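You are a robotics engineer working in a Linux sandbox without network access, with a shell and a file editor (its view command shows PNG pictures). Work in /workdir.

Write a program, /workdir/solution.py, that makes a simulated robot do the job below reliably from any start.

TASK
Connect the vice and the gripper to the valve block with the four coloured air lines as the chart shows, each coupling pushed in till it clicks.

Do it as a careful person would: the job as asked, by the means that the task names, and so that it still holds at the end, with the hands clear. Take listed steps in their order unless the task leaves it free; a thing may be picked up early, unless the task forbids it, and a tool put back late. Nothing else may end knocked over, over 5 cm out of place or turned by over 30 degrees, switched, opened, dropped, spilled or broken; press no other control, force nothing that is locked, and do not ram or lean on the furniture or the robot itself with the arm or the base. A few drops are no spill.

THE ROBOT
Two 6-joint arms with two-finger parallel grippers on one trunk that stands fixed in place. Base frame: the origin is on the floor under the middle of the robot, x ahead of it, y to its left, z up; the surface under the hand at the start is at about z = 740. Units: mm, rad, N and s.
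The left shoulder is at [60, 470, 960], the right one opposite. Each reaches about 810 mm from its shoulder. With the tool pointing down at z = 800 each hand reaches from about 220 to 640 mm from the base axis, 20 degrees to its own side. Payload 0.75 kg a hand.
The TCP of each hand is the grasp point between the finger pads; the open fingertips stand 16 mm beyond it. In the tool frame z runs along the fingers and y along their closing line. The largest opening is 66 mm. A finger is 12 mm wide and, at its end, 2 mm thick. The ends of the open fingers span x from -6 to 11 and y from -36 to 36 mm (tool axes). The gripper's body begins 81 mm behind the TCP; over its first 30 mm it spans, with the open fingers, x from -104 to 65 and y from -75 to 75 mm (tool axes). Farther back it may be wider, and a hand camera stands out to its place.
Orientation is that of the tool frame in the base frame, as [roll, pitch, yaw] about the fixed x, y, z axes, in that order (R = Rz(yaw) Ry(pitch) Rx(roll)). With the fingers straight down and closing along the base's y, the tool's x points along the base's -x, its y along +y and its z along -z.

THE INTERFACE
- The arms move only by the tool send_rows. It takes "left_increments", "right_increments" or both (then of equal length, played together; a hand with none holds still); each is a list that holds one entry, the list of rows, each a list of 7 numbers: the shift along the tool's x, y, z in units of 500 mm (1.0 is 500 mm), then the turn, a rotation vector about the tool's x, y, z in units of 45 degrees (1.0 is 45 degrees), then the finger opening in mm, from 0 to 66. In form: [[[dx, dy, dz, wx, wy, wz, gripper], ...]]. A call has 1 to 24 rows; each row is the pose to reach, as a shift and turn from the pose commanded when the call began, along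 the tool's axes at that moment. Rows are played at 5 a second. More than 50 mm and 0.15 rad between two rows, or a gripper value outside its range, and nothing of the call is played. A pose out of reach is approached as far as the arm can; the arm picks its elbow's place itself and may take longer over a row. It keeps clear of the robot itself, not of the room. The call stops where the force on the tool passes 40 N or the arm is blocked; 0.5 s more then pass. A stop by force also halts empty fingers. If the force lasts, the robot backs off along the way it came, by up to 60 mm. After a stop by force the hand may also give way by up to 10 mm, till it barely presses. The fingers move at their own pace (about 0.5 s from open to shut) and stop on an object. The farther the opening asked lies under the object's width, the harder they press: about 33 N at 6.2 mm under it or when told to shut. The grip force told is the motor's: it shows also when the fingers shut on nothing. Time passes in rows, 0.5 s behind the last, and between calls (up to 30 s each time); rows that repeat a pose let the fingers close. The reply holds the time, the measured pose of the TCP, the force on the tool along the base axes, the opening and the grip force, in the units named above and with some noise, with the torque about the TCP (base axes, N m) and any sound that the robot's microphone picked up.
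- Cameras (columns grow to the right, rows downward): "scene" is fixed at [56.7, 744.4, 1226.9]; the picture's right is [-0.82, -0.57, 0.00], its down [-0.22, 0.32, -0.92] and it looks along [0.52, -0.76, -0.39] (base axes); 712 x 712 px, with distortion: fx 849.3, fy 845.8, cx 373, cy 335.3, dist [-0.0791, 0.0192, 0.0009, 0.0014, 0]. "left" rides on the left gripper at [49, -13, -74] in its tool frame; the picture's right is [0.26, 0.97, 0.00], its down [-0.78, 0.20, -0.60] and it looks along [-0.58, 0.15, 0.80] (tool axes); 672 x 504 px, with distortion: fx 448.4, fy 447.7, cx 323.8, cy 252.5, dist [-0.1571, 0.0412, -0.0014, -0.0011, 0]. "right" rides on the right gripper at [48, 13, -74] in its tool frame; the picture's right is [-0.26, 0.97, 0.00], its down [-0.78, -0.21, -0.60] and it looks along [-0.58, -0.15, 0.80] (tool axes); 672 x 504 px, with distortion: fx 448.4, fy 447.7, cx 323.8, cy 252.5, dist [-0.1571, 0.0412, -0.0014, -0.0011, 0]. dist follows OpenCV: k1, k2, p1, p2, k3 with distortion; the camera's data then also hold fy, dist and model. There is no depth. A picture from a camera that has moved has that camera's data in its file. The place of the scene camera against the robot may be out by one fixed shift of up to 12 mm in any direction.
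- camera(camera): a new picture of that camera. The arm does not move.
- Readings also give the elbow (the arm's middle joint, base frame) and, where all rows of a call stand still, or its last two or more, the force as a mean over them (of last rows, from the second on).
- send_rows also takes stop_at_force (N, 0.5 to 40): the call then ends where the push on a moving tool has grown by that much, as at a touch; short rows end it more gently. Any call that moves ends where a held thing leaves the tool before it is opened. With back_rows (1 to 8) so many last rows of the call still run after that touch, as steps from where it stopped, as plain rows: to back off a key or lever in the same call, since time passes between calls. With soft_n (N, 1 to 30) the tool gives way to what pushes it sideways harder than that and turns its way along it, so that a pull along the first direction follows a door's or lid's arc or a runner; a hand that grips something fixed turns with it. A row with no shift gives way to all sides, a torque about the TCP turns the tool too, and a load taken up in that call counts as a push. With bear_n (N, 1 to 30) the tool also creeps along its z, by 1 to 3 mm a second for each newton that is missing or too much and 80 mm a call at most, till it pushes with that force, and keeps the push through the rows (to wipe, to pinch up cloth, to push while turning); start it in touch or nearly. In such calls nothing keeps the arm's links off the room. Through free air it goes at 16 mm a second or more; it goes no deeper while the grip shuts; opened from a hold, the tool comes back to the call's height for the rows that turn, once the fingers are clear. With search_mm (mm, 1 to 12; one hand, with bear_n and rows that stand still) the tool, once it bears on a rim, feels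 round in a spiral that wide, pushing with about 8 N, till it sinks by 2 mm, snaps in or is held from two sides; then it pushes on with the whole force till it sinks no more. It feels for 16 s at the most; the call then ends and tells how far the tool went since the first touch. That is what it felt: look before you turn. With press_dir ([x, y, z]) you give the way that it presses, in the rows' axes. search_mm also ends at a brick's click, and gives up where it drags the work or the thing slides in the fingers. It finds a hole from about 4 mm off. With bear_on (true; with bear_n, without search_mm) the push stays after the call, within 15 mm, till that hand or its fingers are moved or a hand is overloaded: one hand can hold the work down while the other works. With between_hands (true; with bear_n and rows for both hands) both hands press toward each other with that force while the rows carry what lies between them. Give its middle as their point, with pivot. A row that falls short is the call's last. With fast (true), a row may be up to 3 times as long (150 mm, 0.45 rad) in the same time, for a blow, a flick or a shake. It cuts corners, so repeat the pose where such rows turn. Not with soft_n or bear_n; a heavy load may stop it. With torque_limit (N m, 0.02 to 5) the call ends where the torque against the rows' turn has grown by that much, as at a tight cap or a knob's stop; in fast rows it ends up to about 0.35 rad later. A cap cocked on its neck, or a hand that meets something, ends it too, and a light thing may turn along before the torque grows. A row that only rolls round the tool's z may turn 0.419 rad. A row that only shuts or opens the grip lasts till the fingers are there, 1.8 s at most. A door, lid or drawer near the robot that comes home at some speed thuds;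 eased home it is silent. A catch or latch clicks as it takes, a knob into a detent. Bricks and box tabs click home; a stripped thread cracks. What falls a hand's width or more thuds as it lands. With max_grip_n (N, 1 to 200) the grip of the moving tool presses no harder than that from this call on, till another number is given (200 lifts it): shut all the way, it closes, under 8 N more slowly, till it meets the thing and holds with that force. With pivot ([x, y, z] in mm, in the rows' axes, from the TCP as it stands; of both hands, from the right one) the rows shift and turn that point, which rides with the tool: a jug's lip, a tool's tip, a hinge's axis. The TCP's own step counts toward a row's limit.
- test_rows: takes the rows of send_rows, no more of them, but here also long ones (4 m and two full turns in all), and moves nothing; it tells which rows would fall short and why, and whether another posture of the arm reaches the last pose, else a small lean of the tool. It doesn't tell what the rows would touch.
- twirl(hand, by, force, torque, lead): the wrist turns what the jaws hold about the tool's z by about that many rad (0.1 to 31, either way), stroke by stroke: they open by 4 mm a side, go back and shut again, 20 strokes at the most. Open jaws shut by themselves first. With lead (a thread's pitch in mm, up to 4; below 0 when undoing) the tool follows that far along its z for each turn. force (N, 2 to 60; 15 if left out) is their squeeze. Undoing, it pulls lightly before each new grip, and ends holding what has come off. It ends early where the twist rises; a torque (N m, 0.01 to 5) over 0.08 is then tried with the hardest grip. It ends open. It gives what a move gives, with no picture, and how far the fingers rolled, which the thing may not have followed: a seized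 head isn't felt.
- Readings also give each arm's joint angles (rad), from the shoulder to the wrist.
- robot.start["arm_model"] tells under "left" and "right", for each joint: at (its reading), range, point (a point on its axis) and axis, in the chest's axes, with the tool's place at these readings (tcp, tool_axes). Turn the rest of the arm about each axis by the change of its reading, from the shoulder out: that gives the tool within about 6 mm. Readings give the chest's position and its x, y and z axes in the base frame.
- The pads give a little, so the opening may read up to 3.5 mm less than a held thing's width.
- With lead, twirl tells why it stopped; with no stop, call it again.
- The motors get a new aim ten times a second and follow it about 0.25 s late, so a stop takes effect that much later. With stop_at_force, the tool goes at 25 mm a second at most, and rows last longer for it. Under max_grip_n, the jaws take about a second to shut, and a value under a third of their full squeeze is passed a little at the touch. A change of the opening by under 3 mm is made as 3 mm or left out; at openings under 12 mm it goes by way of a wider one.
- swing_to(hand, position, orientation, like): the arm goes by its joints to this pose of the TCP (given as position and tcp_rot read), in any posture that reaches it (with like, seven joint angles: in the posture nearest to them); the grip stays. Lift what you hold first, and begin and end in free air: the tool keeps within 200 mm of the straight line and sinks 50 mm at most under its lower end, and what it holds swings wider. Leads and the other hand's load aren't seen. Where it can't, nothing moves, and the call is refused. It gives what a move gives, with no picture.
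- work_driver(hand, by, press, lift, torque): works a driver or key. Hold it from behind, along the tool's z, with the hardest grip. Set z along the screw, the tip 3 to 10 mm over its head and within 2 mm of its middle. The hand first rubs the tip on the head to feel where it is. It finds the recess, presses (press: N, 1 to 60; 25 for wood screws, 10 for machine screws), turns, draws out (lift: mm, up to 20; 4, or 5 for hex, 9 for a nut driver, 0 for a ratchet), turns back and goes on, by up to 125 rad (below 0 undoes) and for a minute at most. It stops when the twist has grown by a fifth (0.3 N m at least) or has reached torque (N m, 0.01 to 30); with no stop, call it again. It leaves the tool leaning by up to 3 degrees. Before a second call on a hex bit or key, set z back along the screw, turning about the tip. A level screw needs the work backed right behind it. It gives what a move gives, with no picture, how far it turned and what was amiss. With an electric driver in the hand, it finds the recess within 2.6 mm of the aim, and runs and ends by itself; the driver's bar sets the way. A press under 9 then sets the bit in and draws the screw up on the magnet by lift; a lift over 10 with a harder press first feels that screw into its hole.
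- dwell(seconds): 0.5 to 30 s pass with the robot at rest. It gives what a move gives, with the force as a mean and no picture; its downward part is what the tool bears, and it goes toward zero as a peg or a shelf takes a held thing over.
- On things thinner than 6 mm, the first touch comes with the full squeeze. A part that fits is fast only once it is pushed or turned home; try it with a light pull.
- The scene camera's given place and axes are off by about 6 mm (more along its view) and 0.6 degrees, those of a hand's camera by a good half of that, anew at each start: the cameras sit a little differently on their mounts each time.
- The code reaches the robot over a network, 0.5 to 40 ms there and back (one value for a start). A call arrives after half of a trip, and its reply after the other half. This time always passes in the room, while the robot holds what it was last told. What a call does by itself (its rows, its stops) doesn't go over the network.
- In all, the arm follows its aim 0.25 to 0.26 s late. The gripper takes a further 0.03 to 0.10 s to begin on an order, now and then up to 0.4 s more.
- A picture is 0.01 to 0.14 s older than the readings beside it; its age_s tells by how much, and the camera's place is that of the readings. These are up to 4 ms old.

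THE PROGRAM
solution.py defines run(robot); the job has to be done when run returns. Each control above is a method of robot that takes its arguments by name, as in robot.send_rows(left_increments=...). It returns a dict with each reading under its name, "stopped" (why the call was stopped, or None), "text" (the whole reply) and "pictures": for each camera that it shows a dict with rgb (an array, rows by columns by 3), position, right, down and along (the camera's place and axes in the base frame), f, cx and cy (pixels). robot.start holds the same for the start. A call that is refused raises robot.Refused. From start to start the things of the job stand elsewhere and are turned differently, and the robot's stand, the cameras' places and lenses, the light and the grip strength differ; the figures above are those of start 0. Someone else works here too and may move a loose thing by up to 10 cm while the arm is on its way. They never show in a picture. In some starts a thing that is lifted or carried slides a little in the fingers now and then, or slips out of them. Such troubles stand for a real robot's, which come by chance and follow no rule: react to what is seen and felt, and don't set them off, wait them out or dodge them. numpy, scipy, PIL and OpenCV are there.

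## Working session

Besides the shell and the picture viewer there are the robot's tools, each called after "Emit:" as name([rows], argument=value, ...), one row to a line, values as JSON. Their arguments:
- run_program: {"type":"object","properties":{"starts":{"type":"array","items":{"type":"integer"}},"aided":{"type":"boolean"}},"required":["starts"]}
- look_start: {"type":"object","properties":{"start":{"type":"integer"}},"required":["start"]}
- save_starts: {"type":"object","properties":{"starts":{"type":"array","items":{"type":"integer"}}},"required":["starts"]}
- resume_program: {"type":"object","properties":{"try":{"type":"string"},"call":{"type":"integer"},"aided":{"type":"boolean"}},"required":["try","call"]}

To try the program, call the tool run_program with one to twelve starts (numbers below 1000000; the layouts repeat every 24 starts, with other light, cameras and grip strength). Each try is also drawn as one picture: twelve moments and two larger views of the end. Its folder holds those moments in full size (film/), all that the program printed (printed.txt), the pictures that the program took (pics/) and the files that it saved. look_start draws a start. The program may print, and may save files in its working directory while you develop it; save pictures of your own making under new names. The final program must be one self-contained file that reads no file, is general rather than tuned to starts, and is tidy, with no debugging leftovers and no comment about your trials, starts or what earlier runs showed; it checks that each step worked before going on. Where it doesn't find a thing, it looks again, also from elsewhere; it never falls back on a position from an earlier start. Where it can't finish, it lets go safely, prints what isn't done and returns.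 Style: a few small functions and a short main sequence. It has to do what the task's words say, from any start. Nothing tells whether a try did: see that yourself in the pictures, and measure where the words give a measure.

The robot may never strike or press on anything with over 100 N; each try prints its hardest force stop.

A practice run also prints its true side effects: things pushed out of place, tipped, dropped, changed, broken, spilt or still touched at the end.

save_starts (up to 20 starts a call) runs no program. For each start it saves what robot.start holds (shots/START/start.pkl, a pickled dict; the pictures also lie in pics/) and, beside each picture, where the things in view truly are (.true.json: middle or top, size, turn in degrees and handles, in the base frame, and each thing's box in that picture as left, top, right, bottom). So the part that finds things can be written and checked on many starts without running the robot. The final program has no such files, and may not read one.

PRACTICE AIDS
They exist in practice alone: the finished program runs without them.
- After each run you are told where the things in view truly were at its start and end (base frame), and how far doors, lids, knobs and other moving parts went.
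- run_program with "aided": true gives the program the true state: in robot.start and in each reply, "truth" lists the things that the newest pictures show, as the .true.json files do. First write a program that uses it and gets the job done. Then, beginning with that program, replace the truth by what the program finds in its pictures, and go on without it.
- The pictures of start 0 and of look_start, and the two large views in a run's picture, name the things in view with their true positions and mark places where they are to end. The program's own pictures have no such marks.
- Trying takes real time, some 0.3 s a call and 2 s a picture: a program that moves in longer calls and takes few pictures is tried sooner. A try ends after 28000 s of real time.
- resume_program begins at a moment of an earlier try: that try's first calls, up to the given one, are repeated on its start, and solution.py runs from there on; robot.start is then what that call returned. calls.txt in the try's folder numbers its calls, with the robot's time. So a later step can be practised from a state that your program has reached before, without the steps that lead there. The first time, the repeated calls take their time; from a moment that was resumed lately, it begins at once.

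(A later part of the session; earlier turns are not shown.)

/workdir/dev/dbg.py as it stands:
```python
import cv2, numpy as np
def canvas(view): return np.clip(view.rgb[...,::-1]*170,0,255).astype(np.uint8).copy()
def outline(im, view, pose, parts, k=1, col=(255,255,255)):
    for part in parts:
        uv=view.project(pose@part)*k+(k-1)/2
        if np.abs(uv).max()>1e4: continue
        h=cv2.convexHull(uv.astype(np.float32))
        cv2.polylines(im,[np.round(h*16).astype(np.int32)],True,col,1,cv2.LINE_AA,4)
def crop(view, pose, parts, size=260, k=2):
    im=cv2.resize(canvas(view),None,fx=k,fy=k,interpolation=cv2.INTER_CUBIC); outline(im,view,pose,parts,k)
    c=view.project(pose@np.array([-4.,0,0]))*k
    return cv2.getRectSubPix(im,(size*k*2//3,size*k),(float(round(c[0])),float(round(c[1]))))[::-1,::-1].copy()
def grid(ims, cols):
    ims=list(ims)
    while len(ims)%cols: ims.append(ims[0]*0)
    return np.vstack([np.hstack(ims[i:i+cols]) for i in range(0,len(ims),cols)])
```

```bash
cd /workdir; cat dev/p1_vision.py dev/p2_arm.py
```

```text
"""Connects the vice and the gripper to the valve block with four air lines, as the chart shows."""
from itertools import product

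import cv2
import numpy as np
from scipy import ndimage
from scipy.optimize import least_squares
from scipy.spatial.transform import Rotation

UP = np.array([0.0, 0.0, 1.0])
BENCH_Z = 740.0
COLOURS = ("red", "yellow", "green", "blue")
HUES = {"red": 2, "yellow": 43, "green": 140, "blue": 220}
CHROMA = {"red": (1, -1, 0), "yellow": (0.25, 0.75, -1), "green": (-0.8, 1, -0.2), "blue": (-0.5, -0.5, 1)}

# The blocks are bolted down in one row. Row frame: x into the ports, y to the left, z up.
PORTS = ["vice OPEN", "vice CLOSE", "valve A", "valve B", "valve C", "valve D", "gripper OPEN", "gripper CLOSE"]
PORT_Y = np.array([225.0, 177.0, 60.0, 20.0, -20.0, -60.0, -177.0, -225.0])
PORT_BLOCK = [name.split()[0] for name in PORTS]
PORT_Z = BENCH_Z + 43.0
RING_RADIUS, RING_HOLE = 10.1, 6.05

# Coupling frame: origin in its middle, x toward the nipple's tip.
TIP, HEX_FRONT, HEX_BACK, TAIL = 25.0, 12.2, -16.0, -25.0
LYING_Z = BENCH_Z + 7.5


def lathe(profile, sides):
    """Corner points of a solid around the x axis with the given (x, radius) profile."""
    angles = np.arange(sides) * 2 * np.pi / sides
    return np.array([[x, r * np.cos(a), r * np.sin(a)] for x, r in profile for a in angles])


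NIPPLE = lathe([(HEX_FRONT, 3.9), (TIP - 1.9, 3.9), (TIP - 0.95, 3.65), (TIP - 0.25, 2.95), (TIP, 2.0)], 16)
HEXAGON = lathe([(HEX_BACK, 8.66), (HEX_FRONT, 8.66)], 6)
FERRULE = lathe([(TAIL, 4.45), (HEX_BACK, 6.3)], 16)
STUB = lathe([(TAIL - 8, 2.9), (TAIL, 2.9)], 16)


# ---------------------------------------------------------------- geometry

def unit(v):
    return v / np.linalg.norm(v, axis=-1, keepdims=True)


def ramp(values, low, high):
    return np.clip((values - low) / (high - low), 0.0, 1.0)


class Pose:
    """A rigid placement. `a @ b` chains two of them, `a @ points` places points."""

    def __init__(self, pos=(0, 0, 0), rot=None):
        self.pos = np.array(pos, float)
        self.rot = np.eye(3) if rot is None else np.array(rot, float)

    @staticmethod
    def of(pos=(0, 0, 0), heading=0.0, pitch=0.0, roll=0.0):
        return Pose(pos, Rotation.from_euler("ZYX", [heading, pitch, roll], degrees=True).as_matrix())

    def __matmul__(self, other):
        if isinstance(other, Pose):
            return Pose(self @ other.pos, self.rot @ other.rot)
        return np.asarray(other, float) @ self.rot.T + self.pos

    def inverse(self):
        return Pose(-self.pos @ self.rot, self.rot.T)

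    def shifted(self, by):
        return Pose(self.pos + by, self.rot)

    def nudged(self, step):
        """Shifted (mm) and turned (rotation vector, degrees) along its own axes."""
        return self @ Pose(step[:3], Rotation.from_rotvec(step[3:], degrees=True).as_matrix())

    def twist_to(self, other):
        """The shift (mm) and turn (rad) in base axes that lead to the other pose."""
        return np.r_[other.pos - self.pos, Rotation.from_matrix(other.rot @ self.rot.T).as_rotvec()]

    @property
    def axis(self):
        return self.rot[:, 0]

    @property
    def heading(self):
        return np.degrees(np.arctan2(self.axis[1], self.axis[0]))


def refine(pose, misfit, spread):
    """The pose near the given one with the least misfit; spread tells how far off each freedom may be."""
    spread = np.array(spread, float)
    fit = least_squares(lambda x: np.r_[misfit(pose.nudged(x * spread)), x], np.zeros(6), ftol=1e-5, max_nfev=30)
    return pose.nudged(fit.x * spread)


def forgiving(errors, scale):
    """Residuals in units of scale, in which outliers count for little."""
    return np.sign(errors) * np.sqrt(np.log1p((errors / scale) ** 2))


# ---------------------------------------------------------------- pictures

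class View:
    """A hand camera's picture, freed of distortion and colour cast, with its colours told apart."""

    def __init__(self, picture):
        axes = np.array([picture["right"], picture["down"], picture["along"]], float).T
        self.camera = Pose(picture["position"], Rotation.from_matrix(axes).as_matrix())
        lens = np.array([[picture["f"], 0, picture["cx"]], [0, picture.get("fy", picture["f"]), picture["cy"]], [0, 0, 1]])
        self.lens = lens + [[0, 0, 30], [0, 0, 20], [0, 0, 0]]
        rgb = np.asarray(picture["rgb"], np.float32)
        size = (rgb.shape[1] + 60, rgb.shape[0] + 40)
        maps = cv2.initUndistortRectifyMap(lens, np.array(picture.get("dist", [0] * 5), float), None, self.lens, size, cv2.CV_32FC1)
        self.rgb = cv2.GaussianBlur(cv2.remap(rgb / self.white(rgb), *maps, cv2.INTER_LINEAR), (0, 0), 0.8)
        self.hue, self.sat, self.val = cv2.split(cv2.cvtColor(self.rgb, cv2.COLOR_RGB2HSV))
        self.paint = {colour: self.tinted(hue) for colour, hue in HUES.items()}
        self.gold, self.mixes = self.paint["yellow"], {}

    @staticmethod
    def white(rgb):
        """The colour of the light grey things, which fill most of a picture."""
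        pixels = rgb[::3, ::3].reshape(-1, 3)
        top = pixels.max(1)
        grey = pixels[(np.ptp(pixels, axis=1) < 0.3 * top) & (top > 0.5 * np.percentile(top, 95))]
        if len(grey) < 100:
            return np.full(3, 160.0, np.float32)
        return (np.median(grey / grey.mean(1, keepdims=True), 0) * np.percentile(grey.mean(1), 60)).astype(np.float32)

    def tinted(self, hue):
        off = np.abs((self.hue - hue + 180) % 360 - 180)
        return ramp(off, 24, 15) * ramp(self.sat, 0.2, 0.42) * ramp(self.sat * self.val, 0.05, 0.14)

    def painted(self, colours):
        """Where the picture shows any of these colours."""
        key = tuple(colours)
        if key not in self.mixes:
            self.mixes[key] = np.max([self.paint[colour] for colour in colours], 0)
        return self.mixes[key]

    def chroma(self, colour):
        return self.rgb @ np.array(CHROMA[colour], np.float32)

    def project(self, points):
        seen = (self.camera.inverse() @ points) @ self.lens.T
        return seen[..., :2] / np.maximum(seen[..., 2:], 1e-3)

    def rays(self, pixels):
        pixels = np.asarray(pixels, float)
        lifted = np.concatenate([pixels, np.ones_like(pixels[..., :1])], -1)
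        return unit(lifted @ np.linalg.inv(self.lens).T @ self.camera.rot.T)

    def on_plane(self, pixels, point, normal=UP):
        rays = self.rays(pixels)
        return self.camera.pos + rays * (((point - self.camera.pos) @ normal) / (rays @ normal))[..., None]

    def sample(self, layer, points):
        return read_layer(layer, self.project(points))


def read_layer(layer, pixels):
    return ndimage.map_coordinates(layer, [pixels[..., 1], pixels[..., 0]], order=1)


def find_edges(layer, pixels, normals, reach):
    """Where the layer drops most along each normal, and whether it drops enough to be an edge."""
    steps = np.arange(-reach - 2, reach + 2.1, 0.5)
    profiles = read_layer(layer, pixels[:, None] + normals[:, None] * steps[:, None])
    drops = -np.gradient(profiles, 0.5, axis=1)
    best = 4 + np.argmax((drops * np.exp(-0.5 * (steps / reach) ** 2))[:, 4:-4], axis=1)
    around = best[:, None] + np.arange(-4, 5)
    near = np.take_along_axis(drops, around, 1)
    weights = np.maximum(near - 0.5 * near[:, 4:5], 0) + 1e-9
    offsets = (weights * steps[around]).sum(1) / weights.sum(1)
    return pixels + normals * offsets[:, None], near[:, 4] > 0.012


def fit_outline(view, pose, outline, spread, reaches):
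    """Pulls a model's outline onto the picture's edges. Returns the pose and the share of outline that lies on one."""
    start = pose
    spread = np.array(spread, float)
    for reach in reaches:
        pieces = [(points, normals, *find_edges(layer, view.project(pose @ points), normals, reach))
                  for layer, points, normals in outline(pose) if len(points)]
        if not pieces:
            return pose, 0.0
        points, normals, edges, found = (np.concatenate(column) for column in zip(*pieces))
        scale = max(0.8, reach / 4)

        def errors(x):
            return ((view.project(start.nudged(x * spread) @ points) - edges) * normals).sum(1)[found]
        guess = np.zeros(6) if pose is start else guess
        guess = least_squares(lambda x: np.r_[0.5 * forgiving(errors(x), scale), x], guess, ftol=1e-5, max_nfev=25).x
        pose = start.nudged(guess * spread)
    return pose, np.sum(np.abs(errors(guess)) < 1.5) / len(points)


# ---------------------------------------------------------------- couplings

def hull_of(view, pose, corners):
    """The corners on a convex solid's outline, their pixels and the outward normals of the sides that follow them."""
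    pixels = view.project(pose @ corners)
    order = cv2.convexHull(pixels.astype(np.float32), returnPoints=False).ravel()
    sides = np.roll(pixels[order], -1, 0) - pixels[order]
    return corners[order], pixels[order], unit(sides @ [[0, -1], [1, 0]] + 1e-9)


def depth_inside(hull, pixels):
    _, corners, normals = hull
    return ((corners * normals).sum(1) - pixels @ normals.T).min(1)


def coupling_outline(view, colour, pose):
    """Points on the visible outlines of a coupling's parts, with the layer that drops there."""
    paint, brass = view.chroma(colour), view.chroma("yellow")
    parts = [(STUB, paint), (FERRULE, brass), (HEXAGON, paint), (NIPPLE, brass)]
    if (pose.inverse() @ view.camera.pos)[0] > 0:
        parts.reverse()
    hulls = [hull_of(view, pose, corners) for corners, _ in parts]
    for index, ((corners, pixels, normals), (_, layer)) in enumerate(zip(hulls, parts)):
        lengths = np.linalg.norm(np.roll(pixels, -1, 0) - pixels, axis=1)
        along = np.interp(np.arange(0, lengths.sum(), 3.0), np.r_[0, np.cumsum(lengths)], np.arange(len(lengths) + 1))
        side, share = along.astype(int), along[:, None] % 1
        points = corners[side] * (1 - share) + np.roll(corners, -1, 0)[side] * share
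        seen = points[:, 0] > TAIL - 5
        for cover in hulls[:index] + (hulls[index + 1:] if colour == "yellow" else []):
            seen &= depth_inside(cover, view.project(pose @ points)) < -1.5
        yield layer, points[seen], normals[side][seen]


def fit_coupling(view, colour, pose, spread):
    """Fits the coupling's shape to the picture, however its hexagon is rolled."""
    def outline(trial):
        return coupling_outline(view, colour, trial)
    fits = [fit_outline(view, pose @ Pose.of(roll=roll), outline, spread, (10, 6, 3, 2)) for roll in (0, 30)]
    return max(fits, key=lambda fit: fit[1])


def likeness(view, colour, centres, axes):
    """How much the picture looks like a coupling at each of many places (up to 1), by a few probe points."""
    across = unit(np.cross(view.camera.pos - centres, axes))
    frames = np.stack([axes, across, np.cross(axes, across)], 1)
    paint, gold = view.paint[colour], view.gold
    either = np.maximum(paint, gold)
    cover = 0.55 * view.painted([other for other in COLOURS if other not in (colour, "yellow")])

    def mean(layer, probes):
        return view.sample(layer, centres[:, None] + np.array(probes, float) @ frames).mean(1)
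    body = mean(np.maximum(paint, cover), [(x, y, -4) for x in (-11, -4, 3, 10) for y in (-5.5, 0, 5.5)])
    nipple = mean(np.maximum(gold, cover), [(20, -1.5, -3), (20, 1.5, -3), (23, 0, -2)])
    ferrule = mean(np.maximum(gold, cover), [(-18, -3, -4), (-18, 3, -4), (-22, 0, -4)])
    hose = mean(np.maximum(paint, cover), [(-29, 0, 0), (-33, 0, 0), (-37, 0, 0)])
    beside = mean(either, [(x, side * y, z) for x, y, z in ((-10, 11, 0), (8, 11, 0), (20, 7, -3), (-27, 7.5, 0)) for side in (-1, 1)])
    ahead = mean(either, [(30, 0, -3), (33, 0, -3)])
    return (3 * body + nipple + ferrule + hose) / 6 - 0.5 * beside - 0.15 * ahead


def level_couplings(view, colour, middle, radius):
    """The couplings of a colour that the picture shows around a point and at its height, as (pose, likeness)."""
    span = np.arange(-radius, radius, 1.5)
    grid = middle + np.stack(np.meshgrid(span, span, [0], indexing="ij"), -1)[:, :, 0]
    spots = grid[ndimage.uniform_filter(view.sample(view.paint[colour], grid), 7) > 0.72]
    spots = spots[::1 + len(spots) // 300]
    if not len(spots):
        return []
    headings = np.arange(0, 360, 10.0)
    axes = np.array([Pose.of(heading=heading).axis for heading in headings])
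    scores = likeness(view, colour, np.tile(spots, (len(axes), 1)), np.repeat(axes, len(spots), 0)).reshape(len(axes), -1)
    best, found = scores.max(0), []
    while len(found) < 4 and best.max() > 0.4:
        index = best.argmax()
        start = Pose.of(spots[index], headings[scores[:, index].argmax()])
        found.append(best_nearby(view, colour, start, np.arange(-7.5, 8, 1.5), np.arange(-2, 2.1), [0], headings=np.arange(-8, 9, 2)))
        best[np.all(np.abs(found[-1][0].inverse() @ spots) < (34, 11, 1), axis=1)] = 0
    return found


def crowding(views, points, colours=COLOURS):
    """For each point, how surely a line is there: one picture shows its paint, and none shows bare bench around it."""
    painted = np.max([view.sample(view.painted(colours), points) for view, _ in views], 0)
    bare = np.max([view.sample(layer, points) for view, layer in views], 0)
    return painted * (1 - bare)


def with_bare(view, margin):
    """The view and where it shows neither a line nor a finger within so many pixels."""
    bare = (view.painted(COLOURS) < 0.3) & (view.val > 0.45)
    return view, ndimage.minimum_filter(bare.astype(np.float32), 2 * margin + 1)


def best_nearby(view, colour, pose, xs, ys, zs, headings=(0,), pitches=(0,)):
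    """The likeliest pose among shifts and turns of the given one, and its likeness."""
    trials = np.stack(np.meshgrid(xs, ys, zs, headings, pitches), -1).reshape(-1, 5).astype(float)
    turns = Rotation.from_euler("ZY", trials[:, 3:], degrees=True).as_matrix()
    scores = likeness(view, colour, pose @ trials[:, :3], turns[:, :, 0] @ pose.rot.T)
    best = np.argmax(scores - 1e-3 * np.abs(trials).sum(1))
    return pose @ Pose(trials[best, :3], turns[best]), scores[best]


# ---------------------------------------------------------------- ports and chart

def port_of(row, index):
    return row @ Pose((0, PORT_Y[index], 0))


def ring_outline(view, pose, offsets, hidden=()):
    """Points on both edges of the gold rings that lie at these offsets along a pose's y."""
    layer = view.chroma("yellow")
    for radius, outward in ((RING_RADIUS, 1), (RING_HOLE, -1)):
        circle = lathe([(0, radius)], int(radius * 6))
        for offset in offsets:
            points = circle + (0, offset, 0)
            pixels = view.project(pose @ points)
            normals = unit((np.roll(pixels, -1, 0) - np.roll(pixels, 1, 0)) @ [[0, -1], [1, 0]])
            normals *= outward * np.sign(((pixels - pixels.mean(0)) * normals).sum())
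            seen = np.ones(len(points), bool)
            for hull in hidden:
                seen &= depth_inside(hull, pixels) < -3
            yield layer, points[seen], normals[seen]


def whole_rings(view):
    """The gold rings that are seen in full, as (place, block that the face around them looks like)."""
    contours, tree = cv2.findContours((view.gold > 0.6).astype(np.uint8), cv2.RETR_CCOMP, cv2.CHAIN_APPROX_NONE)
    rings = []
    for contour, links in zip(contours, tree[0] if contours else []):
        if links[3] >= 0 or links[2] < 0 or len(contour) < 25:
            continue
        centre, widths, _ = cv2.fitEllipse(contour)
        if abs(cv2.contourArea(contour) / (np.pi * widths[0] * widths[1] / 4) - 1) > 0.06:
            continue
        ray = view.rays(centre)
        spread = np.percentile(np.arccos(np.minimum(view.rays(contour[:, 0]) @ ray, 1)), 92)
        around = centre + (contour[:, 0] - centre) * 1.35
        red, _, blue = (np.median(read_layer(view.rgb[..., k], around)) for k in range(3))
        block = "valve" if red > 0.55 else "vice" if blue > 1.25 * red else "gripper"
        rings.append((view.camera.pos + ray * RING_RADIUS / np.tan(spread), block))
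    return [ring for ring in rings if abs(ring[0][2] - PORT_Z) < 45]


def find_row(view, guess, doubt):
    """The pose of the row of ports as this picture shows it and the middle of the seen ports' offsets, or None."""
    rings = whole_rings(view)
    if len(rings) < 2:
        return None
    places = guess.inverse() @ np.array([place for place, _ in rings])
    options = {}
    for shift in (places[:, 1, None] - PORT_Y).ravel():
        gaps = np.abs(places[:, 1, None] - shift - PORT_Y)
        pairs = tuple((ring, port) for ring, port in enumerate(gaps.argmin(1)) if gaps[ring, port] < 13)
        fitting = sum(1 if rings[ring][1] == PORT_BLOCK[port] else 0.2 for ring, port in pairs)
        options[pairs] = fitting - 0.5 * (shift / doubt) ** 2
    pairs, *others = sorted(options, key=options.get, reverse=True)
    rivals = [other for other in others if not set(other) & set(pairs)]
    if len(pairs) < 2 or (rivals and options[pairs] - options[rivals[0]] < 0.5):
        return None
    seen = np.array([rings[ring][0] for ring, _ in pairs])
    offsets = PORT_Y[[port for _, port in pairs]]
    middle, offsets = offsets.mean(), offsets - offsets.mean()

    def misfit(pose):
        points = pose @ np.outer(offsets, (0, 1, 0))
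        return np.r_[(view.project(points) - view.project(seen)).ravel(), (points - seen).ravel() / 8]
    pose = refine(Pose(seen.mean(0), guess.rot), misfit, (20, 20, 20, 4, 4, 4))
    pose, share = fit_outline(view, pose, lambda trial: ring_outline(view, trial, offsets), (20, 20, 20, 4, 4, 4), (4, 2, 2))
    return (pose, middle) if share > 0.7 else None


def read_chart(view, row):
    """The two ports that the chart gives to each colour, or None. Its eight dots stand in the order of the ports."""
    dots = []
    for colour in COLOURS:
        thickness = ndimage.distance_transform_edt(view.paint[colour] > 0.5)
        smooth = ndimage.gaussian_filter(thickness, 1)
        peaks = np.argwhere((smooth == ndimage.maximum_filter(smooth, 13)) & (thickness > 2))
        found = []
        for v, u in peaks:
            place = row.inverse() @ view.on_plane((u, v), row @ (250, 0, 0), row.axis)
            around = (u, v) + lathe([(0, 2 * thickness[v, u] + 2)], 24)[:, 1:]
            on_card = np.mean((read_layer(view.val, around) > 0.6) & (read_layer(view.sat, around) < 0.25)) > 0.55
            if on_card and abs(place[1]) < 400 and 50 < place[2] < 250:
                found.append((smooth[v, u], place[1], place[2], colour))
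        dots += sorted(found, reverse=True)[:2]
    if len(dots) < 8:
        return None
    dots.sort(key=lambda dot: -dot[1])
    _, ys, zs, colours = zip(*dots)
    in_line = np.abs(np.polyval(np.polyfit(ys, zs, 1), ys) - zs).max() < 5
    if not in_line or set(colours[2:6]) != set(COLOURS):
        return None
    return {colour: [port for port in range(8) if colours[port] == colour] for colour in COLOURS}


# ---------------------------------------------------------------- arms

JOINTS = [0, 1, 3, 4, 5, 6]
PLAY = np.array([0.0015, 0.013, 0.0065, 0.003, 0.0035, 0.0035])  # how far friction makes each joint trail its command
STIFFNESS = np.array([77.0, 260.0, 280.0, 75.0, 160.0, 8.0])  # N m per rad
WAIST_TORQUE = 9.5  # N m
FINGERS_DOWN = np.diag([-1.0, 1.0, -1.0])


def tool_pose(pos, heading, lean, roll=0.0):
    """The tool with its camera behind it, its fingers leaning forward by lean, rolled about the heading."""
    return Pose(pos, Rotation.from_euler("ZXY", [heading, roll, -lean], degrees=True).as_matrix() @ FINGERS_DOWN)


class Arm:
    """One arm. Its poses are true ones: the motors' readings, mended by the bias that the survey finds."""

    def __init__(self, robot, side):
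        self.robot, self.side = robot, side
        self.sign = 1 if side == "left" else -1
        self.model = robot.start["arm_model"][side]
        self.chest = Pose(robot.start["chest position"], np.transpose(robot.start["chest axes"]))
        self.shoulder = self.chest @ self.model["point"][1]
        self.bias, self.camera_shift = np.zeros(6), np.zeros(3)
        self.lead, self.opening, self.clicked = np.zeros(6), 66.0, False
        self.take_reading(robot.start)

    def take_reading(self, reply):
        def value(name):
            return np.array(reply[f"{self.side}_{name}"], float)
        self.read = Pose(value("position"), Rotation.from_euler("xyz", value("tcp_rot")).as_matrix())
        self.joints = self.solve(self.read, value("joint angles")[JOINTS])
        self.width, self.stopped, self.text = float(value("width")), reply["stopped"], reply["text"]
        self.listen(reply)
        self.force, self.grasp, self.t = value("force"), value("grasp_force"), reply["t"]  #DBG
        self.truth = reply.get("truth")  #DBG

    def listen(self, reply):
        self.clicked |= "snap" in reply["text"] or "click" in reply["text"]

    @property
    def pose(self):
        return self.kinematics(self.joints + self.bias)[0]

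    def look(self):
        reply = self.robot.camera(camera=self.side)
        trace("call")  #DBG
        self.listen(reply)
        view = View(reply["pictures"][self.side])
        self.mount = self.read.inverse() @ view.camera
        view.camera = self.pose @ self.mount.shifted(self.camera_shift)
        return view

    def kinematics(self, joints):
        """The tool's pose and the Jacobian at these joint angles."""
        moved, axes, points = self.chest, [], []
        for joint, angle in zip(JOINTS, joints):
            axis, point = unit(np.array(self.model["axis"][joint])), np.array(self.model["point"][joint])
            axes.append(moved.rot @ axis)
            points.append(moved @ point)
            turn = cv2.Rodrigues(axis * (angle - self.model["at"][joint]))[0]
            moved = moved @ Pose(point - turn @ point, turn)
        tool = moved @ Pose(self.model["tcp"], Rotation.from_matrix(np.transpose(self.model["tool_axes"])).as_matrix())
        return tool, np.vstack([np.cross(axes, tool.pos - points).T, np.transpose(axes)])

    def solve(self, pose, joints):
        """The joint angles near the given ones that put the tool at this pose."""
        weights = np.array([1, 1, 1, 200, 200, 200])
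        for _ in range(3):
            tool, jacobian = self.kinematics(joints)
            jacobian, gap = jacobian * weights[:, None], tool.twist_to(pose) * weights
            joints = joints + np.linalg.solve(jacobian.T @ jacobian + 25 * np.eye(6), jacobian.T @ gap)
        return joints

    def angles_of(self, pose):
        """Heading, roll and lean of a tool pose; the heading is counted the way round that the wrist can turn."""
        heading, roll, pitch = Rotation.from_matrix(pose.rot @ FINGERS_DOWN).as_euler("ZXY", degrees=True)
        outward = np.degrees(np.arctan2(*(pose @ (0, 0, -200) - self.shoulder)[1::-1]))
        return np.array([outward + (heading - outward + 180) % 360 - 180, roll, -pitch]), outward

    def stretch(self, pose):
        """How far the wrist is from the shoulder in this pose."""
        return np.linalg.norm(pose @ (0, 0, -200) - self.shoulder)

    def reaches(self, pose, margin=0.0):
        (heading, _, _), outward = self.angles_of(pose)
        return 225 < self.stretch(pose) < 592 - margin and abs(heading - outward) < 160 - margin

    def send(self, commands):
        """Plays joint commands as rows. Tells whether nothing stopped them."""
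        way, last = [], self.joints + self.lead
        for command in commands:
            step = self.kinematics(last)[0].twist_to(self.kinematics(command)[0])
            count = 1 + int(max(np.linalg.norm(step[:3]) / 45, np.linalg.norm(step[3:]) / 0.135))
            way += list(np.linspace(last, command, count + 1)[1:])
            last = command
        for part in np.array_split(way, 1 + (len(way) - 1) // 24):
            origin = self.kinematics(self.joints + self.lead)[0].inverse()
            steps = [origin @ self.kinematics(command)[0] for command in part]
            rows = [[*step.pos / 500, *Rotation.from_matrix(step.rot).as_rotvec() / (np.pi / 4), self.opening] for step in steps]
            self.take_reading(self.robot.send_rows(**{f"{self.side}_increments": [np.array(rows).tolist()]}))
            trace("call")  #DBG
            self.lead = np.zeros(6) if "now the measured one" in self.text else part[-1] - self.joints
            if self.stopped:
                return False
        return True

    def move(self, *targets, pace=30.0):
        """Goes through the targets along straight lines, each joint's command leading it by its play."""
        way, end = [], np.r_[self.pose.pos, self.angles_of(self.pose)[0]]
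        for target in targets:
            start, end = end, np.r_[target.pos, self.angles_of(target)[0]]
            count = 1 + int(max(np.linalg.norm((end - start)[:3]) / pace, np.abs(end - start)[3:].sum() / 6))
            way += [start + (end - start) * step / count for step in (*range(1, count), count - 0.25, count)]
        before, joints, lead, commands = self.joints, self.joints, np.clip(self.lead, -PLAY, PLAY), []
        for point in way:
            following = self.solve(tool_pose(point[:3], point[3], point[5], point[4]), joints + self.bias) - self.bias
            lead = lead + ramp(np.abs(following - joints), 0, 0.001) * (PLAY * np.sign(following - joints) - lead)
            joints = following
            commands.append(joints + lead)
        done = self.send(commands)
        if done:
            self.lead = np.where(np.abs(self.joints - before) > 0.004, lead, np.clip(self.lead, -PLAY, PLAY))
        trace("move", self, targets[-1])  #DBG
        return done

    def grip(self, opening):
        self.opening = float(opening)
        self.send([self.joints + self.lead] * 3)

    def press(self, point, direction, force, pose=None):
        """Presses on a point, from the given pose or as it stands: each soft joint is bent by its own share of the force.

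        What the waist cannot give without counting as blocked is made up by pressing a little aslant."""
        tool, jacobian = self.kinematics(self.joints + self.bias)
        ahead, aside = (jacobian.T @ np.r_[way, np.cross(point - tool.pos, way)] / 1000 for way in (direction, np.cross(UP, direction)))
        excess = force * ahead[0] - np.clip(force * ahead[0], -WAIST_TORQUE, WAIST_TORQUE)
        shift, onward = (np.linalg.lstsq(jacobian, twist, rcond=1e-6)[0] for twist in (tool.twist_to(pose or tool), np.r_[direction, 0, 0, 0]))
        play = PLAY * np.clip((shift + onward) / 3e-4, -1, 1) * (force > 0)
        command = self.joints + shift + play + (force * ahead - excess * aside / aside[0]) / STIFFNESS
        self.send([(self.joints + self.lead + command) / 2] + [command] * (3 if pose else 2))
        trace("move", self, self.pose)  #DBG
```

```bash
cd /workdir; cat dev/p3_survey.py dev/p9_dbg.py; cat dev/tracer.py; cat dev/an.py
```

```text
# ---------------------------------------------------------------- survey

# Places in the row's frame from which an arm looks at the ports: back, aside, up, heading, lean, roll (left arm's signs).
STATIONS = [(140, 0, 110, 0, 10, -10), (130, 200, 100, 0, 15, 0), (90, 230, 30, -30, 25, 10), (90, 150, 30, 40, 15, 0),
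            (75, 40, 25, 0, 20, -30), (90, 70, 35, -40, 15, -5)]
CHART_STATIONS = [(230, 180, 280, -26, 12), (230, 140, 250, -10, 20), (230, 140, 250, -32, 20), (200, 60, 190, -7, 70)]
SAFE_Z = BENCH_Z + 125


def calibrate(arms, sightings, row):
    """Finds the row's place and each arm's joint and camera errors that best explain all sightings of the row."""
    spread = np.r_[np.radians([1.2, 0.8, 0.8, 3, 2, 3]), 2.5, 2.5, 3]

    def misfit(x):
        place = Pose.of((*row.pos[:2] + x[:2], PORT_Z), row.heading + x[2])
        for arm, errors in zip(arms, x[3:].reshape(2, 9) * spread):
            arm.bias, arm.camera_shift = errors[:6], errors[6:]
        gaps = [x[3:], place.heading / 3]
        for arm, joints, seen, middle in sightings:
            camera = arm.kinematics(joints + arm.bias)[0] @ arm.mount.shifted(arm.camera_shift)
            gap = (place @ Pose((0, middle, 0))).twist_to(camera @ seen)
            gaps.append(forgiving(np.r_[gap[:3] / (np.linalg.norm(seen.pos) / 130), np.degrees(gap[3:]) / (0.7, 1.5, 0.7)], 2) * 2)
        return np.hstack(gaps), place
    fit = least_squares(lambda x: misfit(x)[0], np.zeros(21), ftol=1e-4, max_nfev=25)
    trace("cal", np.round(fit.x[3:].reshape(2, 9) * spread * ([57.3] * 6 + [1] * 3), 1).tolist(), misfit(fit.x)[1], fit.cost)  #DBG
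    return misfit(fit.x)[1]


def rise_to(arm, target):
    """Goes up, clear of everything, and then to the target."""
    arm.move(arm.pose.shifted(UP * max(0.0, SAFE_Z - arm.pose.pos[2])), target)


def park(arm):
    home = tool_pose((290, 380 * arm.sign, 1010), -40 * arm.sign, 0)
    if np.linalg.norm(arm.pose.pos - home.pos) > 20:
        rise_to(arm, home)


def survey(arms):
    """Looks at the ports from afar and then from near. Returns the row's pose, or None."""
    row, sightings = Pose((500, 0, PORT_Z)), []

    def sight(arm, pose, doubt):
        arm.move(pose)
        view = arm.look()
        found = find_row(view, row, doubt)
        trace("pic", "row", view, [], [found[0] @ Pose((0, y - found[1], 0)) for y in PORT_Y] if found else [], *(found or []))  #DBG
        if found:
            sightings.append((arm, arm.joints, view.camera.inverse() @ found[0], found[1]))
        return found

    for arm in arms:
        if not any(sight(arm, tool_pose((x, y * arm.sign, 970), 0, 0), 100) for x, y in ((330, 170), (290, 120), (370, 220))):
            return None
        park(arm)
    row = calibrate(arms, sightings, row)
    for arm in arms:
        for back, aside, up, heading, lean, roll in STATIONS:
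            pose = tool_pose(row @ (-back, aside * arm.sign, up), row.heading + heading * arm.sign, lean, roll * arm.sign)
            if arm.reaches(pose) and sight(arm, pose, 12):
                row = calibrate(arms, sightings, row)
        park(arm)
    return row


def read_wiring(arms, row):
    """Looks at the chart from one place after another until it can be read."""
    for back, aside, up, heading, lean in CHART_STATIONS:
        for arm in arms:
            pose = tool_pose(row @ (-back, aside * arm.sign, up), row.heading + heading * arm.sign, lean)
            if arm.reaches(pose):
                arm.move(pose)
                view = arm.look()
                wiring = read_chart(view, row)
                trace("pic", "chart", view, [], [], wiring)  #DBG
                park(arm)
                if wiring:
                    return wiring
    return None


def trace(kind, *args):
    import sys
    sys.path.insert(0, '/workdir/dev')
    import tracer
    tracer.trace(globals(), kind, *args)
import numpy as np, cv2, os, pickle
import dbg
from scipy.spatial.transform import Rotation
np.set_printoptions(suppress=True, linewidth=200, precision=1)
N = [0]; CALLS = [0]; ORDER = []
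def log(*a):
    with open('log.txt', 'a') as f: print(*a, file=f)
def fmt(p):
    return f"{p.pos.round(1)} hpr{np.round(Rotation.from_matrix(p.rot).as_euler('ZYX', degrees=True), 1)}"
def trace(G, kind, *a):
    if kind == 'call':
        CALLS[0] += 1
    elif kind == 'order':
        ORDER[:] = a[0]
    elif kind == 'state':
        job, colour, side = a
        st = dict(call=CALLS[0], row=(job.row.pos, job.row.rot), wiring=job.wiring, seated=set(job.seated), tried=[(p.pos, p.rot) for p in job.tried],
                  last=job.arms.index(job.last_arm), order=list(ORDER), colour=colour,
                  arms=[dict(bias=x.bias, camera_shift=x.camera_shift, lead=x.lead, opening=x.opening) for x in job.arms])
        os.makedirs('state', exist_ok=True); pickle.dump(st, open(f'state/{CALLS[0]}.pkl', 'wb'))
        log('state', CALLS[0], colour)
    elif kind == 'truth':
        arm, port = a
        ts = [t for t in arm.truth or [] if 'coupling' in t['name'] and np.linalg.norm(np.array(t['centre']) - port.pos + (17, 0, 0)) < 16]
        if ts: log('truth', ts[0]['centre'], ts[0]['tilt'])
    elif kind == 'move':
        arm, target = a; tw = target.twist_to(arm.pose)
        t = arm.t
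        extra = [l for l in arm.text.split('\n') if not l.startswith(('left', 'right', 'chest', 't:', 'stops so far'))]
        log(f"    mv {arm.side[0]} t={t} {target.pos.round(0)} {arm.angles_of(target)[0].round(0)} err {tw[:3].round(1)} {np.degrees(np.linalg.norm(tw[3:])):.1f} F{arm.force} w{arm.width}", *extra)
    elif kind == 'pic':
        name, view, couplings, rings = a[:4]
        im = dbg.canvas(view)
        for p in couplings: dbg.outline(im, view, p, [G['NIPPLE'], G['HEXAGON'], G['FERRULE']])
        for p in rings: dbg.outline(im, view, p, [G['lathe']([(0, G['RING_RADIUS'])], 32)], col=(255, 0, 255))
        N[0] += 1; im = im[::-1, ::-1].copy()
        cv2.putText(im, f'{N[0]} {name}', (35, 45), 0, 0.8, (0, 255, 255), 2)
        os.makedirs('dbg', exist_ok=True); cv2.imwrite(f'dbg/{N[0]:03d}.jpg', im)
        pickle.dump(dict(call=CALLS[0], cam=(view.camera.pos, view.camera.rot), name=name, couplings=[(p.pos, p.rot) for p in couplings]), open(f'dbg/{N[0]:03d}.pkl', 'wb'))
        log(f'  pic {N[0]} {name}', *[fmt(x) if hasattr(x, 'rot') else np.round(x, 2) if isinstance(x, (float, np.floating, np.ndarray)) else x for x in a[4:]])
    else:
        log(kind, *[fmt(x) if hasattr(x, 'rot') else np.round(x, 2) if isinstance(x, (float, np.floating, np.ndarray)) else x for x in a])
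import sys,re,glob
for run in sys.argv[1:]:
  for d in sorted(glob.glob(f'/workdir/runs/{run}'), key=lambda s:(len(s),s)):
    print('=====',d.split('/')[-1])
    line=''; lastpic=''
    for l in open(d+'/log.txt'):
        l=l.rstrip()
        m=re.match(r'  pic (\d+) (\w+)',l)
        if m: lastpic=m.group(1)
        if l.startswith('state'):
            if line: print(line)
            line=f"@{l.split()[1]} p{lastpic}"
        elif l.startswith('ORDER'): line+=' '+''.join(w[0] for w in re.findall(r"'(\w+)'",l.split(']')[0]))
        elif l.startswith('HAUL'): line+=f" H({l.split()[1]},{l.split()[2][0]})"
        elif l.startswith('WORK'):
            m=re.match(r'WORK (\w+) (\w+) \[(.*?)\] hpr\[ *(\S+).*?\] (.*) (\S+)$',l)
            xy=[round(float(v)) for v in m.group(3).split()[:2]]
            line+=f" {m.group(1)[0]} {m.group(2)} {xy[0]},{xy[1]},{float(m.group(4)):.0f}>{m.group(5).replace('valve ','').replace('gripper ','g').replace('vice ','v')[:2]}/{m.group(6)}"
        elif l.startswith('grip '): line+=f" c{l.split()[1]}{'' if 'True' in l else '!'}"
        elif l.startswith('gripped'): line+=f" w{float(l.split()[1]):.0f}"
        elif l.startswith('put'): line+=f" put{l.split()[1]}"
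        elif l.startswith('regrip'): line+=f" R{float(l.split()[1]):.0f}"
        elif l.startswith('tip push'): line+=f" {l.split()[2]}"
        elif l.startswith('truth'): line+=f"({l.split()[1][2:4]},{l.split()[-1]})"
        elif l.startswith('tip 5'): line+=" f"
        elif l.startswith('PLUG'): line+=' OK' if 'True' in l else ' FAIL'
        elif l.startswith('    mv'):
            if 'snap' in l: line+=' *'
            elif 'heard' in l: line+=' ['+re.search(r'heard: (\w+)',l).group(1)+']'
            if 'passed its limit' in l: line+=' [F]'
            elif 'blocked' in l: line+=' [B]'
            elif 'left the tool' in l: line+=' [slip]'
            elif 'stopped' in l or 'short' in l: line+=' ['+l[l.index(' w')+6:][:80]+']'
    print(line)
```

```bash
cd /workdir; ls runs | tail -20; ls runs/026_*; cat runs/026_*3/printed.txt | tail -30; python3 dev/an.py '026_*'
```

```text
013_start14
014_start0
014_start1
015_start0
016_start0
016_start13
017_start0
018_start0
019_start0
020_start0
021_start13
022_start2
022_start3
022_start4
022_start5
023_start3
024_start3
025_start3
026_start3
026_start7
runs/026_start3:
calls.txt
dbg
film
film.png
log.txt
pics
printed.txt
solution.py
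state

runs/026_start7:
calls.txt
dbg
film
film.png
log.txt
pics
printed.txt
solution.py
state
All eight couplings clicked home.
===== 026_start3
@35 p15 ygbr H(0.0,r) w5 H(0.0,l) w5 H(0.0,l) w5
@108 p31 r yellow 331,-145,88>vO/None c0.0 w15 put0.68
@123 p34 l yellow 310,182,70>vO/0 c0.0 w15 f(22,87)(23,87)(24,86) 16/-2/0(27,87) 17/-4/0(28,88) 18/-2/1.5(28,86) 19/0/0(28,86) 20/2/0(28,86) 20/0/-1.5(29,90) * 21/-2/0(33,90) OK
@159 p41 l yellow 460,86,-38>C/-24 c0.0 w15 f(24,88)(24,88)(26,87) 16/-2/0(28,89) 17/-4/0(29,90) 18/-2/1.5(29,87) 19/0/0(29,87) 20/2/0(29,86) * 20/0/-1.5(33,90) OK
@190 p47 l green 330,306,-120>gO/None c0.0 w15 put0.85
@206 p50 l green 445,207,2>A/0 c1.14! w8 put0.28
@224 p53 l green 435,76,-16>A/0 c0.0 w15 f(23,89)(24,89)(27,88) 16/-2/0(28,92) 17/-4/0(28,93) 18/-2/1.5(29,87) 19/0/0(29,86) 20/2/0(29,86) 20/0/-1.5(31,92) * 21/-2/0(33,90) OK
@260 p60 r green 449,-104,-68>gO/0 c0.0 w15 f(22,88)(23,88)(24,87) 16/-2/0(28,88) 17/-4/0(29,89) 18/-2/1.5(29,87) 19/0/0(29,86) 20/2/0(29,86) * 20/0/-1.5(33,89) OK
@295 p67 l blue 424,299,-96>D/None c0.0 w15 put0.72
@310 p70 r blue 435,-98,-40>D/0 c0.0 w15 f(23,89)(24,89)(27,88) 16/-2/0(28,92) 17/-4/0(29,93) 18/-2/1.5(29,91) 19/0/0(29,90) 20/2/0(29,88) * 20/0/-1.5(33,90) OK
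@350 p79 l blue 476,208,28>vC/0 c0.36 w15 f(20,86)(20,86)(20,86) 16/-2/0(20,93) 17/-4/0(20,95) 18/-2/1.5(20,90) 19/0/0(20,88) 20/2/0(20,86) 20/0/-1.5(20,92) 21/-2/0(20,94) 22/-4/0(20,98) 23/-2/0(20,87) 24/0/0(20,85) R3 18/-2/0 R3 FAIL put0.35 [F]
@404 p87 l blue 421,213,60>vC/0 c0.0 w15 f(22,88)(24,88)(27,87) 16/-2/0(28,90) 17/-4/0(29,91) 18/-2/1.5(29,87) 19/0/0(29,86) 20/2/0(29,86) * 20/0/-1.5(33,89) OK
@436 p93 r red 468,-299,100>B/24 c0.0 w15 f(22,89)(23,89)(26,86) 16/-2/0(28,89) 17/-4/0(29,90) 18/-2/1.5(29,86) 19/0/0(29,86) 20/2/0(29,85) 20/0/-1.5(29,89) * 21/-2/0(33,89) OK
@469 p99 r red 491,-219,-20>gC/0 c0.15 w15 f(22,88)(24,87)(27,86) 16/-2/0(28,88) * 17/-4/0(33,89) OK
===== 026_start7
@33 p14 yrgb H(0.0,r) w5 H(0.02,l) w5 H(0.0,l) w5
@106 p30 l yellow 412,107,92>vO/0 c0.0 w15 f(71,87)(73,86)(76,84) 16/-2/0(78,87) 17/-4/0(79,89) 18/-2/1.5(79,86) 19/0/0(79,86) 20/2/0(79,86) * 20/0/-1.5(83,89) OK
@139 p36 l yellow 424,180,-10>C/0 c0.0 w15 f(73,88)(74,88)(77,87) 16/-2/0(78,92) 17/-4/0(79,94) 18/-2/1.5(79,87) 19/0/0(79,86) 20/2/0(79,86) * 20/0/-1.5(83,90) OK
@169 p42 r red 415,-196,100>B/None c0.0 w15 put0.55
@184 p45 r red 426,-129,-12>gC/0 c0.0 w15 f(73,88)(73,88)(76,87) 16/-2/0(78,89) 17/-4/0(79,91) 18/-2/1.5(79,89) 19/0/0(79,87) 20/2/0(79,86) * 20/0/-1.5(83,88) OK
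@216 p51 l red 399,67,52>B/0 c0.11 w15 f(73,91)(74,91)(77,89) 16/-2/0(79,92) 17/-4/0(79,93) 18/-2/1.5(79,88) 19/0/0(79,87) 20/2/0(80,87) * 20/0/-1.5(83,90) OK
@248 p57 l green 266,404,-98>gO/None c0.99 w13 put0.84
@264 p60 l green 343,208,50>A/0 c0.15 w15 f(73,89)(74,89)(77,88) 16/-2/0(79,91) 17/-4/0(79,93) 18/-2/1.5(79,89) 19/0/0(79,87) 20/2/0(79,87) * 20/0/-1.5(83,89) OK
@299 p67 r green 376,-36,-52>gO/0 c0.0 w15 f(73,87)(74,87)(74,87) 16/-2/0(78,89) * 17/-4/0(82,91) OK
@330 p74 l blue 406,390,-88>D/0 c1.38! w5 put0.67
@344 p76 l blue 394,11,-20>D/0 c0.0 w15 f(73,89)(76,89)(78,89) 16/-2/0(79,93) 17/-4/0(79,94) 18/-2/1.5(79,87) 19/0/0(79,87) 20/2/0(79,86) * 20/0/-1.5(83,90) OK
@379 p83 l blue 406,236,40>vC/0 c0.0 w15 f(72,88)(73,87)(76,86) 16/-2/0(78,88) 17/-4/0(79,90) 18/-2/1.5(79,86) 19/0/0(79,86) 20/2/0(79,86) * 20/0/-1.5(83,89) OK
```

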